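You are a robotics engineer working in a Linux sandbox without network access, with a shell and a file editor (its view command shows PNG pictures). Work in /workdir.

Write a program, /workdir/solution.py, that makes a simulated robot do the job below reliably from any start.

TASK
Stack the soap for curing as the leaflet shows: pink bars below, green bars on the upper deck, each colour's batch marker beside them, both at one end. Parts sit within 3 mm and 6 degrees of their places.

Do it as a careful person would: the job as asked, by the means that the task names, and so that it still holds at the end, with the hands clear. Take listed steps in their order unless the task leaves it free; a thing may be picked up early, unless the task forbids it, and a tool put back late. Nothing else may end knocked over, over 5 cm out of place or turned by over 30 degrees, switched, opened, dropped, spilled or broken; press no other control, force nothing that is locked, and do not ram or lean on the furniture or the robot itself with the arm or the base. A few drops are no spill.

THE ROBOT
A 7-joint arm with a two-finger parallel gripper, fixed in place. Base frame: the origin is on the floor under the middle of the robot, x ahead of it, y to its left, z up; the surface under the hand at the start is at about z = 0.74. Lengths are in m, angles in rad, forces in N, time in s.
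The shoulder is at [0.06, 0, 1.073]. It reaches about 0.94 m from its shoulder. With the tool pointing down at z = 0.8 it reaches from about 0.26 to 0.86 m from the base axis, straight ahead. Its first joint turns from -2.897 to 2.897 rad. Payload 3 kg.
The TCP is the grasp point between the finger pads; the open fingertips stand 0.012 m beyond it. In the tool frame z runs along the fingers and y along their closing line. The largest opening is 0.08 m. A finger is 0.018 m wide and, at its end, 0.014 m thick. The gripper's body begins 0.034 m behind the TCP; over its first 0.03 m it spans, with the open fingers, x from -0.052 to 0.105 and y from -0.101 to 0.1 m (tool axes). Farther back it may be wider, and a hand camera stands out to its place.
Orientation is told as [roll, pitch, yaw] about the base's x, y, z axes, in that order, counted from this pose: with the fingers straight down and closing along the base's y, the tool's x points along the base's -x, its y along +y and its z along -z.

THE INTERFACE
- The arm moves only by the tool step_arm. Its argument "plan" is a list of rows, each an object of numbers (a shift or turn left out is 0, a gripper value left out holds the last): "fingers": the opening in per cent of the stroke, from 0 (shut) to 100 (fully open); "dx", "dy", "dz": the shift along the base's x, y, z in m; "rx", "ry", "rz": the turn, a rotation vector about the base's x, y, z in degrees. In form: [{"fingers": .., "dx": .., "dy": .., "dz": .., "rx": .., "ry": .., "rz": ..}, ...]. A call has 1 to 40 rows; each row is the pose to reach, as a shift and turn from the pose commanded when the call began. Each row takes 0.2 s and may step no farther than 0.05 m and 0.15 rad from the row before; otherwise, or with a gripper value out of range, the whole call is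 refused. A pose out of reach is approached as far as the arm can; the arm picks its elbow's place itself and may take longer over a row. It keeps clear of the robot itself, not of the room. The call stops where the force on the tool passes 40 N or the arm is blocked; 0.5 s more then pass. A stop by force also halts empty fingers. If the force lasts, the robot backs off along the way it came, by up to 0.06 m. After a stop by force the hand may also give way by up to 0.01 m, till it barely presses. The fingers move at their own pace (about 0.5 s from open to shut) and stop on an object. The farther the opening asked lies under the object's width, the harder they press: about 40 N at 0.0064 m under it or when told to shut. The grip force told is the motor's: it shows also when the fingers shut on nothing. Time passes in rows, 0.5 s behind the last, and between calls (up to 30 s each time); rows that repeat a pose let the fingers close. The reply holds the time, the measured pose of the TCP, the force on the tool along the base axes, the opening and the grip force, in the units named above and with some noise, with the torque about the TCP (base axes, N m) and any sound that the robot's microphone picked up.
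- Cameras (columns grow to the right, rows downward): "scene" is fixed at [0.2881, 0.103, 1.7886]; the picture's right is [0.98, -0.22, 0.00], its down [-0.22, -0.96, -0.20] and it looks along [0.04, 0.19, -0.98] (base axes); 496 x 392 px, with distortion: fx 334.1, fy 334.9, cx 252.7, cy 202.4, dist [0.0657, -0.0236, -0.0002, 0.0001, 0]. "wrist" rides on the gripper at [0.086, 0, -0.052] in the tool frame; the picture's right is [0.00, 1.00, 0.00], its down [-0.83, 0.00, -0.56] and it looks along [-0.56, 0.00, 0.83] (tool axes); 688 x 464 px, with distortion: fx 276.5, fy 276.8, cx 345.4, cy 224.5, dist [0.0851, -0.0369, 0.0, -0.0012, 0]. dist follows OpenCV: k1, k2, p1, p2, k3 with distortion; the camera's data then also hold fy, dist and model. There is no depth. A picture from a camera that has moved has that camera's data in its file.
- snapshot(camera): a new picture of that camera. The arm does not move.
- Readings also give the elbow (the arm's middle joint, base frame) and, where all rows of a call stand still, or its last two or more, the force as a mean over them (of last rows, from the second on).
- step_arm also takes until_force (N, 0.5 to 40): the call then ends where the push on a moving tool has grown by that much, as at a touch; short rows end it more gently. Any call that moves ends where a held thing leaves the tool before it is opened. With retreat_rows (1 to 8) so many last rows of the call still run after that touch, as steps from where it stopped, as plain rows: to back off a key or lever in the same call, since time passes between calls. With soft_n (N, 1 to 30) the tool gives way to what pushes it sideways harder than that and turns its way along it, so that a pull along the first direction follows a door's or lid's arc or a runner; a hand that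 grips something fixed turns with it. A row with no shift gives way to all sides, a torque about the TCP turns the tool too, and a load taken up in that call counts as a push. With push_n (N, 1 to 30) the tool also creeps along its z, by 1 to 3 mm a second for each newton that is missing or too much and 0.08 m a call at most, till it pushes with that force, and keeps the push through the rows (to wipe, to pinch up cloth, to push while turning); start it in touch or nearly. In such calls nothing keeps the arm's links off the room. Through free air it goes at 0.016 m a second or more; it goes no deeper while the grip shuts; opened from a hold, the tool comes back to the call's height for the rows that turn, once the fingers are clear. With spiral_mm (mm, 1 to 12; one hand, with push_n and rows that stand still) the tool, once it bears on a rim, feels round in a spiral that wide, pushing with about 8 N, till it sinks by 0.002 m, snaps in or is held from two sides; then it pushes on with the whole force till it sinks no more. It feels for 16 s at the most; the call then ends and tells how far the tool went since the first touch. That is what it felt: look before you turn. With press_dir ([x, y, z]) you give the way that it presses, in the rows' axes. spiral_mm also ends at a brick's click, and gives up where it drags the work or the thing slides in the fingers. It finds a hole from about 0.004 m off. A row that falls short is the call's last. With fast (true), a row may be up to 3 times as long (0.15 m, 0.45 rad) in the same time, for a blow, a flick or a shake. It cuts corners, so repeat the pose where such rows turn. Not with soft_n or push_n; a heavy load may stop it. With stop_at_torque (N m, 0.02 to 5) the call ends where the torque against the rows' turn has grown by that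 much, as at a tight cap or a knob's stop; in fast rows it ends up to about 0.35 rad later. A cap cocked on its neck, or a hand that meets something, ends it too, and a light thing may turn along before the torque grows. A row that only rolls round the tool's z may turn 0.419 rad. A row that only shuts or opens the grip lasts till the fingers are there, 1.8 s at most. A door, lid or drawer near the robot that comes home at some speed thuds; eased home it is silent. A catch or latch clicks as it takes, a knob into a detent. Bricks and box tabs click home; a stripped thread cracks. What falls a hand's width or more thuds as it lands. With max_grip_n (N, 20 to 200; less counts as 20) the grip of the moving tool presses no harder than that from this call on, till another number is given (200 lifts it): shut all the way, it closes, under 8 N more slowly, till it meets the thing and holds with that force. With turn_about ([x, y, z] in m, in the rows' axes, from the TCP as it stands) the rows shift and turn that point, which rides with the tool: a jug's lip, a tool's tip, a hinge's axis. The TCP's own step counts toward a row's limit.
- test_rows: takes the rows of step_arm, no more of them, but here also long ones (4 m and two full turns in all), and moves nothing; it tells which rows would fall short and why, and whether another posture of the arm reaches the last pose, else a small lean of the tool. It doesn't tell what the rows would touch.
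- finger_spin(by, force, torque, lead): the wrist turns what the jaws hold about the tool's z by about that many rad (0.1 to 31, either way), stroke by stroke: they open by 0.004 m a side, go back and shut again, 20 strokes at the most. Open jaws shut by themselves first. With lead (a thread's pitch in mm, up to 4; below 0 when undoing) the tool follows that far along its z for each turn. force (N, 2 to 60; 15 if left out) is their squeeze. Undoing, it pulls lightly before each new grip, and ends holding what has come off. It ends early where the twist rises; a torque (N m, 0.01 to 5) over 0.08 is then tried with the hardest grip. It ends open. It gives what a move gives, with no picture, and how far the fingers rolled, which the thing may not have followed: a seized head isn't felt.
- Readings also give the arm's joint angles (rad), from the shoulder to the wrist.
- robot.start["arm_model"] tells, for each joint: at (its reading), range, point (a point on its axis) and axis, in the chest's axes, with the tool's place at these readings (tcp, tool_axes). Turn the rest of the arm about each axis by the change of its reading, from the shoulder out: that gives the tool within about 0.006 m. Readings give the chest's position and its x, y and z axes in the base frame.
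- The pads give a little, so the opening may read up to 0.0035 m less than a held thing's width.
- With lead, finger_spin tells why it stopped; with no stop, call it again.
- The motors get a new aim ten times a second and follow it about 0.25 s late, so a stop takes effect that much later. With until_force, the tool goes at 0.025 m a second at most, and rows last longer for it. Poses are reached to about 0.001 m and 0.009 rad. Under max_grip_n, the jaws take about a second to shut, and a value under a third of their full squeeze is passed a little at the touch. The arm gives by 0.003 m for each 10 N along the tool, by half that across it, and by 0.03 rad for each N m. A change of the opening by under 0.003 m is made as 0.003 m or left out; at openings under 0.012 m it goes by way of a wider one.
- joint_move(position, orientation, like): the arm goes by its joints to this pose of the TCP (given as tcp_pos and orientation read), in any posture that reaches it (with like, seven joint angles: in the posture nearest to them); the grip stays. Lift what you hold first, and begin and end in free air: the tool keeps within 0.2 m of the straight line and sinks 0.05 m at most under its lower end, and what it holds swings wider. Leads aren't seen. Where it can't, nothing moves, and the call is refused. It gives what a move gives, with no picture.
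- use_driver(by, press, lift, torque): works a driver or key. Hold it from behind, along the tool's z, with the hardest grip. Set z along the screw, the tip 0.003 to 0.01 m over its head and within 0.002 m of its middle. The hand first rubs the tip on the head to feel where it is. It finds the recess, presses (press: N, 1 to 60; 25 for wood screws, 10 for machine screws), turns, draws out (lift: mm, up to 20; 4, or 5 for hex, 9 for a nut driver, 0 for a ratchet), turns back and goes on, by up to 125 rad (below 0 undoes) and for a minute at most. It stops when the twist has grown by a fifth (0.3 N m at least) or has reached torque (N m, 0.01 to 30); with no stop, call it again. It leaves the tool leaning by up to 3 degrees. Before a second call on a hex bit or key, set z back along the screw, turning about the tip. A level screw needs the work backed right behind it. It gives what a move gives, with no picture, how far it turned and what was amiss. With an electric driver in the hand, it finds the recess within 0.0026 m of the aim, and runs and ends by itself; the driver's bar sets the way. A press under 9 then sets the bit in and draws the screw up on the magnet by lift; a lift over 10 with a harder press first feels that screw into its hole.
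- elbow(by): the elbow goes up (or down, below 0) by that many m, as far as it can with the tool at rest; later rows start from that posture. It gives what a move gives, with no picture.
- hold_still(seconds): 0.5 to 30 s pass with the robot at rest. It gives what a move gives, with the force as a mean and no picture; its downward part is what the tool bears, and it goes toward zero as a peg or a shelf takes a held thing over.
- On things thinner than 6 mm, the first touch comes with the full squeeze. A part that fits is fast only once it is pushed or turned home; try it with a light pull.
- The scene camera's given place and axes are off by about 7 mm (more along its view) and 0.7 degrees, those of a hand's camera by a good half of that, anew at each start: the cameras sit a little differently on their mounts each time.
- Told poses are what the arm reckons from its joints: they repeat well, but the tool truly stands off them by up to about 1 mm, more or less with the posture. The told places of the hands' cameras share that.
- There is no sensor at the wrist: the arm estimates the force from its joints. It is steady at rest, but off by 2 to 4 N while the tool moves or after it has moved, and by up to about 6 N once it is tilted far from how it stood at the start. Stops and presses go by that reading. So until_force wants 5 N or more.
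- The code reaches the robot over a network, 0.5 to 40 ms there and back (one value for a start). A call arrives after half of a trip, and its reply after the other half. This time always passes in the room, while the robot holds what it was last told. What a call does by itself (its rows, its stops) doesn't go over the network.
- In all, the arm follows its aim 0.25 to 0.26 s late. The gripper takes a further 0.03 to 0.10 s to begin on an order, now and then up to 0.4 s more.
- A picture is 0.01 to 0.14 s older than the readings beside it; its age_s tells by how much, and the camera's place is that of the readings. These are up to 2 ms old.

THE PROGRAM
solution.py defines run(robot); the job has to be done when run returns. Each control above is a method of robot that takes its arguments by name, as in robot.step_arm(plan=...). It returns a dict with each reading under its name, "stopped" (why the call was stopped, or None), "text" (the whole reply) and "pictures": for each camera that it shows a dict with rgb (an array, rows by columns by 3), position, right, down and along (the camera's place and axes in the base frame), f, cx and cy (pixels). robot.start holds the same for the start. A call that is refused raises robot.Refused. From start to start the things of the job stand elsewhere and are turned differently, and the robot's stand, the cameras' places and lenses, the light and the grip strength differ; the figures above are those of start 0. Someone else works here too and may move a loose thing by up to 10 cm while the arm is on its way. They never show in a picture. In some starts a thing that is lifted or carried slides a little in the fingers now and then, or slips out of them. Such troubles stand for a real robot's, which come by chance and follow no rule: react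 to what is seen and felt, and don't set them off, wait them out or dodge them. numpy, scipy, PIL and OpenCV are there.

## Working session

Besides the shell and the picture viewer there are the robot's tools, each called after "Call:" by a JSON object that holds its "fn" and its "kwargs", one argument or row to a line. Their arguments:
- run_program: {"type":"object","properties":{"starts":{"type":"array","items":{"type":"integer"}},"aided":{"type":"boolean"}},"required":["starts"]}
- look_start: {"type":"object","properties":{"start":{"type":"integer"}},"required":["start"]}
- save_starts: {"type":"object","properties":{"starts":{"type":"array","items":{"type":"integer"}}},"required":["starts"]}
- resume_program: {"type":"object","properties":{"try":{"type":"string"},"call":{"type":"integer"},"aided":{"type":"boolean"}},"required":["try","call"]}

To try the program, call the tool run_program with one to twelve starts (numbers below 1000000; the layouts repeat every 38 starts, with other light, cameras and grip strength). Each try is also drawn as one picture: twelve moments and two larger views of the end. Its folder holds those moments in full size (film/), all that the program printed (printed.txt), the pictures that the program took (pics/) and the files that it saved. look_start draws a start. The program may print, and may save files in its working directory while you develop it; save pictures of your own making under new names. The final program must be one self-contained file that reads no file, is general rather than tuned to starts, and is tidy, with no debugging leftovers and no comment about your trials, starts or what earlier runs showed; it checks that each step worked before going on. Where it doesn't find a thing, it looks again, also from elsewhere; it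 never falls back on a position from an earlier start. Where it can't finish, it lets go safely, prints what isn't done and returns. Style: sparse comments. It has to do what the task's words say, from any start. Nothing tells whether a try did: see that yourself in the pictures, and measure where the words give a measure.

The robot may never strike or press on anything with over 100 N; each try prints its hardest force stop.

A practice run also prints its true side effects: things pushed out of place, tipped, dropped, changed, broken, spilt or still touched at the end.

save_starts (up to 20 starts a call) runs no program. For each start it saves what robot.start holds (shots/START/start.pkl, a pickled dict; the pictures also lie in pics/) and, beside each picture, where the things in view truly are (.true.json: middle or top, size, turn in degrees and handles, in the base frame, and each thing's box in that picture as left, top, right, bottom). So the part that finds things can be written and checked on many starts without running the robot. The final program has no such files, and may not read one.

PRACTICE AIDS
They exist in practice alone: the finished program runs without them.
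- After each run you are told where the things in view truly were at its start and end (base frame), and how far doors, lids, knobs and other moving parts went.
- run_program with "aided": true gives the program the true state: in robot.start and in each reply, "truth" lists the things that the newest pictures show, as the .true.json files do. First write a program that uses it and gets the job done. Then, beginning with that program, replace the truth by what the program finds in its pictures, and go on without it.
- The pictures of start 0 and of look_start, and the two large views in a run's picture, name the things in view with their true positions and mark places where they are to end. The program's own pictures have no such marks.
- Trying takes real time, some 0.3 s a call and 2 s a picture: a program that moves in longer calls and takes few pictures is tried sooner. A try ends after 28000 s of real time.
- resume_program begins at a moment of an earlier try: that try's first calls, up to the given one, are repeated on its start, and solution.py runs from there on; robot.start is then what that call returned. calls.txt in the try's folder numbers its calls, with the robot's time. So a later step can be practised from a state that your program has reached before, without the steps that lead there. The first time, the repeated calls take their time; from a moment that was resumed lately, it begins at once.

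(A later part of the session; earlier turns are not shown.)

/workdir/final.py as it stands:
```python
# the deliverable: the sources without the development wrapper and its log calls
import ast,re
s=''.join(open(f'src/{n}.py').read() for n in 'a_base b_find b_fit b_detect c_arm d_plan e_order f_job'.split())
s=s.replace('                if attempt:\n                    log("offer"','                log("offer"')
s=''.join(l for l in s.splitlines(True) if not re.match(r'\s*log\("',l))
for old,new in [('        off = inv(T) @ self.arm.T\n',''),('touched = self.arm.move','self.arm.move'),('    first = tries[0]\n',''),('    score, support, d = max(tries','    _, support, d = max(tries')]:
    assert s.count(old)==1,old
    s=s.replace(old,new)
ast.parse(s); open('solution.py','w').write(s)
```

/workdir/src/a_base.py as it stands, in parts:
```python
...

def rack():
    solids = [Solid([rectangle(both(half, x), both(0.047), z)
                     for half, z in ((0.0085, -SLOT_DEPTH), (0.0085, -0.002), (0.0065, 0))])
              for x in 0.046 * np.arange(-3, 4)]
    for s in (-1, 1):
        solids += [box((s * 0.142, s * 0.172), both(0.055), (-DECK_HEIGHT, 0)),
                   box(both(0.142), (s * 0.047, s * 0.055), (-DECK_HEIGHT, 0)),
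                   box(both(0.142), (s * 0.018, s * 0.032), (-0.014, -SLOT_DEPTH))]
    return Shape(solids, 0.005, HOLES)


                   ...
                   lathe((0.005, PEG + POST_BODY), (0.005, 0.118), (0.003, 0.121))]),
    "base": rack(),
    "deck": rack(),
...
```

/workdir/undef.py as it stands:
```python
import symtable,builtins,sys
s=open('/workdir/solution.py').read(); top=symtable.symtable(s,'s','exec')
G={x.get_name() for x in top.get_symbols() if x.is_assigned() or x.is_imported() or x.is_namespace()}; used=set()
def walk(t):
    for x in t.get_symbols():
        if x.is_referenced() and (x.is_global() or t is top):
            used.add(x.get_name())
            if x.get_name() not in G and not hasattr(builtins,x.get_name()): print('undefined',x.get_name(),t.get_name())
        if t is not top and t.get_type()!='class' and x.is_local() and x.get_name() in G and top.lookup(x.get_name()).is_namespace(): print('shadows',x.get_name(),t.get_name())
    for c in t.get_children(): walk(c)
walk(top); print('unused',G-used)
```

```bash
cd /workdir; n=$(grep -n "the job$" solution.py | cut -d: -f1); sed -n "$n,\$p" solution.py
```

```text
# ---------------------------------------------------------------- the job

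PARTS = ([("bar", "pink"), ("bar", "green")] * 6 + [("marker", "pink"), ("marker", "green")]
         + [("post", "brown")] * 4 + [("holder", "wood")] * 2 + [("base", "wood"), ("deck", "wood")])
# A spot to look at (from the middle of the base's foot), the way to face in degrees, and the camera's height over it.
TABLE_VIEWS = [((-0.17, -0.13, 0), 90, 0.34), ((-0.31, -0.06, 0), 70, 0.34), ((-0.30, 0.11, 0), 90, 0.34),
               ((-0.02, -0.06, 0), 15, 0.27), ((0.02, -0.08, 0), 175, 0.27),
               ((0.30, 0.11, 0), 90, 0.34), ((0.31, -0.06, 0), 110, 0.34), ((0.17, -0.13, 0), 90, 0.34)]
STACK_VIEWS = [((0.08, -0.02, 0.14), 90, 0.22), ((-0.08, -0.02, 0.14), 90, 0.22)]
SEATED = 0.003
# A bar sits in its slot, or rides with one end on a rail.
SEATS = [(0, 0.008 * s, 0.004 * abs(s), 0.09 * s, 0, 0) for s in (0, -1, 1)]
# Where a thing is tried next when it misses its hole.
PROBES = 0.0025 * np.array([(0, 0), (0, 0), (1, 0), (-1, 0), (0, 1), (0, -1), (2, 0), (-2, 0)])


class Job:
    def __init__(self, robot):
        self.robot, self.arm = robot, Arm(robot)
        self.kinematics = self.arm.kinematics
        picture = robot.start["pictures"]["wrist"]
        self.cast, self.fix = colour_cast(picture), np.eye(4)
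        self.start_view = View(picture, self.cast, tool=self.arm.T, opening=self.arm.width)
        self.mount = inv(self.arm.T) @ self.start_view.told
        self.things, self.planner = [], None
        self.held = self.grasp = self.gripped = self.in_hand = None
        self.begun, self.moves = False, 0
        self.setbacks, self.alarms, self.redone = Counter(), Counter(), Counter()

    # -- looking

    def look(self):
        if self.held:
            self.held.T = self.arm.T @ self.in_hand
        picture = self.robot.snapshot(camera="wrist")["pictures"]["wrist"]
        return View(picture, self.cast, self.fix, self.arm.T, self.arm.width)

    def others(self, *things):
        return [t for t in self.things if t not in things]

    def in_view(self):
        return [t for t in self.others(self.held) if t.kind != "leaflet" and not self.planner.covered(t)]

    def viewpoint(self, spot, yaw, height, pitch):
        """The tool pose at which the hand camera has a spot in the middle of its picture."""
        R = turn(z=yaw) @ turn(y=pitch) @ DOWN
        camera = R @ self.mount
        return shift(*(spot + camera[:3, 2] * height / camera[2, 2] - camera[:3, 3])) @ R

    def find_table(self):
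        """Finds the racks, the leaflet and the table from high above."""
        picture = self.robot.start["pictures"]["scene"]
        scene = View(picture, colour_cast(picture))
        centre = table_centre([scene, self.start_view])
        self.arm.move(at_height(self.arm.T, max(1.13, self.arm.T[2, 3])))
        for swing in (0, 0.25, -0.25, 0.6, -0.6):
            ahead = self.arm.T[:3, 3] if centre is None else centre
            yaw = self.kinematics.bearing(shift(*ahead)) + swing
            away = turn(z=yaw)[:3, 0]
            far = np.clip(norm((ahead - self.kinematics.shoulder)[:2]), 0.5, 0.7)
            spot = np.append((self.kinematics.shoulder + far * away)[:2], TABLE)
            self.arm.move(self.viewpoint(spot, yaw, 0.5, 12 * DEG), rest=1)
            view = self.look()
            racks = find_racks(view, spot, away)
            leaflet = racks and find_leaflet([view, scene], racks[0])
            if leaflet:
                self.things = [*racks, leaflet]
                self.planner = Planner(self.things, Table([view, scene], leaflet), self.kinematics)
                return view
        raise Failure("the rack and the leaflet aren't in sight")

    def visit(self, spot, yaw, height, pitches):
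        """A picture of a spot from about this side and height, in a list that is empty if the hand can't go there."""
        self.keep_posture()
        space = self.planner.space(self.things, self.held)
        for rise, pitch in itertools.product((0, 0.06, 0.12), pitches):
            T = self.viewpoint(spot, yaw, height + rise, pitch * DEG)
            if space.reaches(T) and space.gaps(T, hand_boxes(0.08)).min() > 0.02 and (rows := self.route(T, 0.08)):
                self.follow(rows, 0.08, OUT_OF_REACH)
                view = self.look()
                if self.held:
                    view.hide(self.held)
                return [view]
        return []

    def tour(self, stations, swing=0):
        """Pictures from the stations, turned round their spots by `swing` degrees."""
        base = self.planner.base.T @ shift(z=-BASE_HEIGHT)
        # A lost thing may lie on top of the others.
        lowest = max(t.cloud[:, 2].max() for t in self.things if t.kind != "leaflet") + 0.16 - TABLE
        views = []
        for spot, yaw, height in stations:
            facing = heading(base) + (yaw + swing) * DEG
            views += self.visit(apply(base, spot), facing, max(height, lowest - spot[2]), (12, 0, -12, -24))
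        return views

    def circle(self, thing):
        """Pictures of a thing from close by, from all sides."""
        middle = self.kinematics.bearing(thing.T)
        yaws = sorted(middle + wrap(heading(thing.T) + a * DEG - middle) for a in (0, 90, 180, 270))
        return [view for yaw in yaws for view in self.visit(thing.centre, yaw, 0.19, (0, -12, 12, -24, 24))]

    def examine(self, thing, views):
        close = self.circle(thing)
        self.things.remove(thing)
        views, others = close + views * (len(close) < 3), self.others(self.held)
        for found in search(views, [thing.sort], others, self.planner.table, (2,)):
            if found.kind == "bar":
                found.T = right_way_up(found, views, others)
            found.strayed = self.begun
            self.things.append(found)
            self.planner.claim(found)

    def find_anew(self, thing):
        self.examine(thing, [])
        if self.lost():
            raise Setback(f"the {thing} has gone astray")

    def first_survey(self):
        views, racks = [self.find_table()], self.things[:2]
        for swing in (0, 25, -25):
            views += self.tour(TABLE_VIEWS, swing)
            fix = calibrate(views, racks)
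            if fix is not None:
                self.fix = fix
                leaflet = self.things[2]
                leaflet.T = (find_leaflet(views, racks[0]) or leaflet).T
                self.planner.table = Table(views, leaflet)
                return self.take_stock(views) or self.survey()
        raise Failure("the holes of the rack can't be made out")

    def survey(self):
        for swing in (0, 25, -25):
            if self.take_stock(self.tour(TABLE_VIEWS + STACK_VIEWS * self.planner.deck.done, swing)):
                return
        raise Failure("can't find the " + ", ".join(label(*sort) for sort in self.lost()))

    def lost(self):
        return list((Counter(PARTS) - Counter(t.sort for t in self.things)).elements())

    def measure(self, thing, views):
        """A copy of a standing or lying thing, fitted to the pictures, and its support by them."""
        found, others = thing.at(thing.T), self.others(thing, self.held)
        if thing.kind == "bar" and thing.done:
            return found, refit(found, views, others, ON_TABLE, SEATS, thing.T)
        return found, fit(found, views, others, ON_TABLE)

    def take_stock(self, views):
        """Brings the known things up to date and searches for the rest. Returns whether all are known."""
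        for thing in self.in_view():
            trial, support = self.measure(thing, views)
            fill, seen = filling(trial, views, self.others(thing, self.held))
            distance, angle = apart(trial.T, thing.T)
            settled = thing.place or any(t.place and t.place.support is thing for t in self.things)
            unmoved = settled or support > 0.35 and fill > 0.7 and distance < 0.002 and angle < 2 * DEG
            displaced = support > 0.5 and (distance > 0.005 or angle > 6 * DEG and thing.kind != "post")
            if seen > 0.6 and (fill < 0.4 or not unmoved and not sure(thing, support)):
                self.things.remove(thing)
            elif displaced or not settled and thing is not self.planner.base:
                thing.T, thing.place = trial.T, None
                self.settle(thing)
        doubtful = []
        for thing, plain in search(views, self.lost(), self.others(self.held), self.planner.table).items():
            if thing.kind in ("base", "deck"):
                self.find_again(thing)
            else:
                self.things.append(thing)
                doubtful += [thing] * (not plain or self.begun)
        for thing in doubtful:
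            self.examine(thing, views)
        return not self.lost()

    def find_again(self, found):
        rack = getattr(self.planner, found.kind)
        turned = found.T @ turn(z=np.pi)
        rack.T, rack.place = min(found.T, turned, key=lambda T: apart(T, rack.T)[1]), None
        self.things.insert(0, rack)
        self.settle(rack)

    def check(self, view, spot):
        """Makes sure that the things round a spot are where they are thought to be, and no others."""
        if self.alarms[self.moves] >= 2:
            return
        for thing in self.in_view():
            if norm(thing.centre - spot) < 0.15 + thing.shape.radius:
                others = self.others(thing)
                fill, seen = filling(thing, [view], others)
                if seen > 0.4 and fill < 0.25 and fit(thing.at(thing.T), [view], others, SNUG, (0.002, 0.001)) < 0.4:
                    self.alarms[self.moves] += 1
                    raise Setback(f"the {thing} isn't where it was")
        if stray_area(view, self.things, spot) > 2.5e-4:
            self.alarms[self.moves] += 1
            raise Setback("something new is in the way")

    def locate(self, thing, view, margin):
        """Measures a thing's pose anew and takes it over if it fits better by the margin; what stands on it moves along."""
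        same, moved, others = thing.at(thing.T), thing.at(thing.T), self.others(thing)
        kept = fit(same, [view], others, SNUG, (0.002, 0.001))
        best = refit(moved, [view], others, ON_TABLE, NUDGES)
        if max(kept, best) < (0.42 if thing.kind in ("marker", "post") else 0.3) - 0.05 * self.setbacks[self.moves]:
            raise Setback(f"the {thing} isn't where it was")
        if best > kept + margin:
            thing.T = moved.T
            self.settle(thing)

    def settle(self, support):
        for thing in self.things:
            if thing.place and thing.place.support is support:
                thing.T = support.T @ thing.pose
                self.settle(thing)

    def watch_load(self):
        view, thing = self.look(), self.held
        thing.T, plain = find_slide(thing.at(view.tool @ self.gripped), view)
        self.in_hand, thing.awry = inv(view.tool) @ thing.T, not plain
        return view

    # -- moving

    def route(self, T, opening, low=False):
        space = self.planner.space(self.things, self.held)
        if not self.held:
            return space.route(self.arm.aim, T, max(opening, self.arm.width))
        carry = self.arm.aim, T, self.arm.width, (self.held.shape, self.in_hand)
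        return low and space.low_route(*carry) or space.route(*carry)

    def follow(self, rows, opening=None, harmless=None):
        stopped = self.arm.follow(rows, None if self.held else opening)
        self.mind_load()
        if stopped not in (None, harmless):
            raise Setback(f"the arm stopped: {stopped}")

    def mind_load(self):
        if self.held and (self.arm.width < 0.006 or "left the tool" in (self.arm.reply["stopped"] or "")):
            thing, self.held = self.held, None
            self.things.remove(thing)
            raise Setback(f"the {thing} slipped out")

    def keep_posture(self):
        """Keeps the elbow up. A wrist or an upper arm that has wound round is unwound high over the table."""
        if self.arm.flipped:
            self.follow(self.kinematics.righting(self.arm.reply["joint angles"]), harmless=OUT_OF_REACH)
        self.arm.lift_elbow()
        if self.arm.wound and not self.held:
            joints = np.array([self.kinematics.bearing(self.planner.table.T), -0.25, 0, 2.1, 0, 1.29, 0])
            rows = self.route(self.kinematics.forward(joints)[0], 0.08)
            if rows and not self.arm.follow(rows):
                self.arm.take_posture(joints)

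    def travel(self, T, opening=None):
        for low in (True, False):
            self.keep_posture()
            rows = self.route(T, opening, low)
            stopped = rows and self.arm.follow(rows, None if self.held else opening)
            self.mind_load()
            if not (stopped and self.arm.flipped):
                break
        distance, angle = apart(self.arm.T, T)
        if stopped or distance > 0.006 or angle > 0.04:
            self.planner.barred.append(T)
            raise Setback(f"the arm doesn't get there: {stopped or 'no free way'}")
        self.arm.lift_elbow()

    def rise(self, height):
        self.follow(self.kinematics.between(self.arm.aim, backed(self.arm.aim, height), 0.015), harmless=OUT_OF_REACH)

    def pick(self, move):
        thing, grasp = move.thing, move.grasp
        planned = thing.T @ grasp.before
        opening = self.planner.space(self.things, thing).rate(planned, grasp.span, thing)[1]
        hover = np.clip(thing.cloud[:, 2].max() + 0.045 - planned[2, 3], max(0.05, TABLE + 0.095 - planned[2, 3]), 0.08)
        self.travel(backed(planned, hover), opening)
        view = self.look()
        self.check(view, thing.centre)
        self.locate(thing, view, -0.05)
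        T = thing.T @ grasp.before
        if apart(T, planned)[0] > 0.003 and not self.planner.space(self.things, thing).allows(move):
            raise Setback(f"the {thing} has shifted")
        if self.arm.move(backed(T, hover - 0.005), T, rest=1, until_force=10):
            self.planner.barred.append(T)
            self.rise(0.06)
            raise Setback(f"the hand met something on its way down to the {thing}")
        self.arm.grip(0)
        off = inv(self.arm.T) @ T
        if abs(self.arm.width - grasp.width) > 0.004:
            self.arm.grip(opening)
            self.rise(0.06)
            raise Setback(f"the grip on the {thing} failed")
        self.held, self.grasp, thing.place = thing, grasp, None
        self.gripped = self.in_hand = shift(off[0, 3], 0, off[2, 3]) @ inv(grasp.after)
        self.rise(0.025)

    def push(self, move):
        thing = move.thing
        self.travel(backed(thing.T @ move.tool, 0.06), 0)
        view = self.look()
        self.check(view, thing.centre)
        T = thing.T @ move.tool
        if self.arm.move(backed(T, 0.04), T, rest=1, until_force=7):
            self.planner.barred.append(T)
            self.rise(0.06)
            raise Setback(f"the hand met something on its way down to the {thing}")
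        if thing.flat:
            rows = [T] * 6 + self.kinematics.between(T, shift(*move.way) @ T, 0.014)
            self.arm.follow(rows, push_n=8, press_dir=[0, 0, -1])
            self.arm.aim = self.arm.T
        else:
            self.arm.move(shift(*move.way) @ T, until_force=10)
            self.arm.move(shift(*(-RUN_UP * move.way / norm(move.way))) @ self.arm.aim)
        before, thing.T = thing.T, shift(*(self.arm.T - T)[:2, 3]) @ thing.T
        self.rise(0.06)
        self.find_anew(thing)
        if self.things[-1].distance(thing.at(before).cloud).max() < 0.004:
            self.planner.barred.append(T)
            raise Setback(f"the {thing} doesn't give way")
        self.moves += 1

    def lower(self, move, offset):
        """Lowers the held thing till it touches, giving way sideways in a hole. Returns how far it is from its seat."""
        depth = move.place.depth
        T = shift(*apply(turn(z=heading(self.arm.aim)), (*offset, 0))) @ move.goal @ inv(self.in_hand)
        above, lowest = shift(z=depth + 0.005) @ T, min(T[2, 3], (move.goal @ self.grasp.after)[2, 3]) - 0.004
        if move.thing.awry:
            above, lowest = at_height(T, max(above[2, 3], self.arm.aim[2, 3])), lowest - 0.004
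        self.follow(self.kinematics.between(self.arm.aim, above, 0.01) + [above])
        # A touch at speed would swivel a marker in the fingers.
        short, stride = np.inf, 0.0015 if move.thing.kind == "marker" else 0.0025 if move.thing.awry else 0.045
        for force in (8, 12, 12):
            self.arm.move(at_height(T, lowest), stride=stride, until_force=force)
            self.mind_load()
            before, short = short, self.arm.T[2, 3] - T[2, 3]
            if not 0.002 < short < min(depth - 0.001, before - 0.0006):
                break
            T = shift(*np.clip(2e-4 * np.array(self.arm.reply["force"][:2]), -0.002, 0.002)) @ at_height(self.arm.T, T[2, 3])
        if abs(short) > 0.002 and depth:
            self.watch_load()
        return (self.arm.T @ self.in_hand)[2, 3] - move.goal[2, 3]

    def put(self, move):
        thing, place, planned = move.thing, move.place, self.in_hand
        self.travel(shift(z=place.depth + 0.032) @ move.goal @ inv(planned))
        view = None if thing.awry else self.watch_load()
        if not thing.awry:
            self.check(view, place.point)
            if place.depth and thing.kind != "deck":
                self.locate(place.support, view, 0.08)
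        space = self.planner.space(self.things, thing)
        for count, offset in enumerate(PROBES, 1):
            opening = space.room(move.goal @ inv(self.in_hand), self.grasp.width, thing.at(move.goal), 0.001)[1]
            turned = apart(planned, self.in_hand)[1] > 12 * DEG
            if opening is None or turned or thing.awry and place.depth and thing.kind == "bar":
                raise Misfit(f"the {thing} has turned in the fingers")
            short = self.lower(move, offset)
            if short < SEATED or not place.depth:
                break
            self.rise(0.006)
            if thing.awry and count > 1 or count == len(PROBES):
                self.rise(0.02)
                thing.awry |= self.setbacks[self.moves] > 0
                raise (Misfit if thing.awry else Setback)(f"the {thing} doesn't go in")
        self.arm.grip(opening)
        thing.T, thing.place, thing.pose, self.held = move.goal, place, move.pose, None
        self.moves += 1
        self.rise(0.05)
        if not place.depth and thing.kind != "deck" and (thing.awry or abs(short) > SEATED or thing.kind != "bar"):
            return self.find_anew(thing)
        thing.awry = False
        self.inspect(thing)

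    def inspect(self, thing):
        """Looks at a thing that was just put down; if it is off its place, it will be taken up again."""
        views, pegged = [self.look()], thing.kind in ("marker", "post")
        found, support = self.measure(thing, views)
        if support < (0.63 if pegged else 0.5 if thing.kind == "bar" else 0.3):
            found, support = self.measure(thing, self.circle(thing) or views)
        distance, angle = apart(found.T, thing.T)
        if support < (0.45 if pegged else 0.3) or distance > 0.007:
            self.things.remove(thing)
            raise Setback(f"the {thing} doesn't stand as it should")
        crooked = distance > 0.0027 and thing.kind == "bar" or angle > 3.5 * DEG and thing.kind == "marker"
        redo = crooked and self.redone[thing] < 2
        if not thing.done or redo and self.planner.direct(self.others(thing), found, [thing.place]):
            self.redone[thing] += thing.done
            thing.T, thing.place = found.T, None

    def holding(self):
        return self.held and self.grasp._replace(after=inv(self.in_hand))

    def put_aside(self):
        self.put(self.planner.aside(self.held, self.holding()))

    def recover(self):
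        self.rise(max(0.01, TABLE + 0.13 - self.arm.T[2, 3]))
        if self.held and (self.setbacks[self.moves] > 1 or self.held.awry or self.held is self.planner.deck):
            self.held.awry |= self.setbacks[self.moves] > 3
            self.put_aside()
        self.survey()

    def let_go(self):
        """Puts down what the hand holds, on a spare place or else right below."""
        try:
            if self.held:
                self.put_aside()
        except (Failure, Setback):
            if self.held:
                self.arm.move(at_height(self.arm.aim, TABLE + 0.013), until_force=8)
                self.arm.grip(self.arm.width + 0.006)
                self.arm.move(shift(z=0.08) @ self.arm.aim)

    def next_move(self):
        try:
            return self.planner.next_move(self.held, self.holding())
        except Failure:
            if not self.planner.barred:
                raise
            self.planner.barred.clear()
            return self.next_move()

    def work(self):
        unsure = False
        while self.moves < 70 and self.setbacks[self.moves] < 7:
            try:
                if not self.begun:
                    self.first_survey()
                elif unsure:
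                    self.recover()
                self.begun, unsure = True, False
                if not any(self.planner.missing()):
                    for view in self.tour(STACK_VIEWS):
                        self.check(view, self.planner.deck.centre)
                    return
                move = self.next_move()
                if isinstance(move, Push):
                    self.push(move)
                    continue
                if not self.held:
                    self.pick(move)
                self.put(move)
            except Setback as setback:
                print(f"Setback: {setback}.")
                self.setbacks[self.moves] += 1
                unsure = unsure or not isinstance(setback, Misfit) or self.setbacks[self.moves] > 3
        raise Failure("there were too many setbacks")

    def undone(self):
        if self.planner is None:
            return "the whole stack"
        counts = Counter(label(*place.wants) for places in self.planner.missing() for place in places)
        return ", ".join(f"{count} x {part}" for part, count in counts.items()) or "the last check"


def run(robot):
    job = Job(robot)
    try:
        job.work()
        print("The stack is complete.")
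    except Exception as error:
        job.let_go()
        print(f"Stopped: {error}. Not done: {job.undone()}.")
```

```bash
cd /workdir; sed -i 's/^def rack():/def rack_shape():/; s/: rack(),/: rack_shape(),/' src/a_base.py; sed -i 's/in_view()/uncovered()/; s/def in_view(/def uncovered(/' src/f_job.py; python final.py; python undef.py; grep -n "uncovered\|rack_shape" solution.py; sh build.sh
```

```text
unused {'run', 'grasps'}
218:def rack_shape():
238:    "base": rack_shape(),
239:    "deck": rack_shape(),
1807:    def uncovered(self):
1916:        for thing in self.uncovered():
1950:        for thing in self.uncovered():
```

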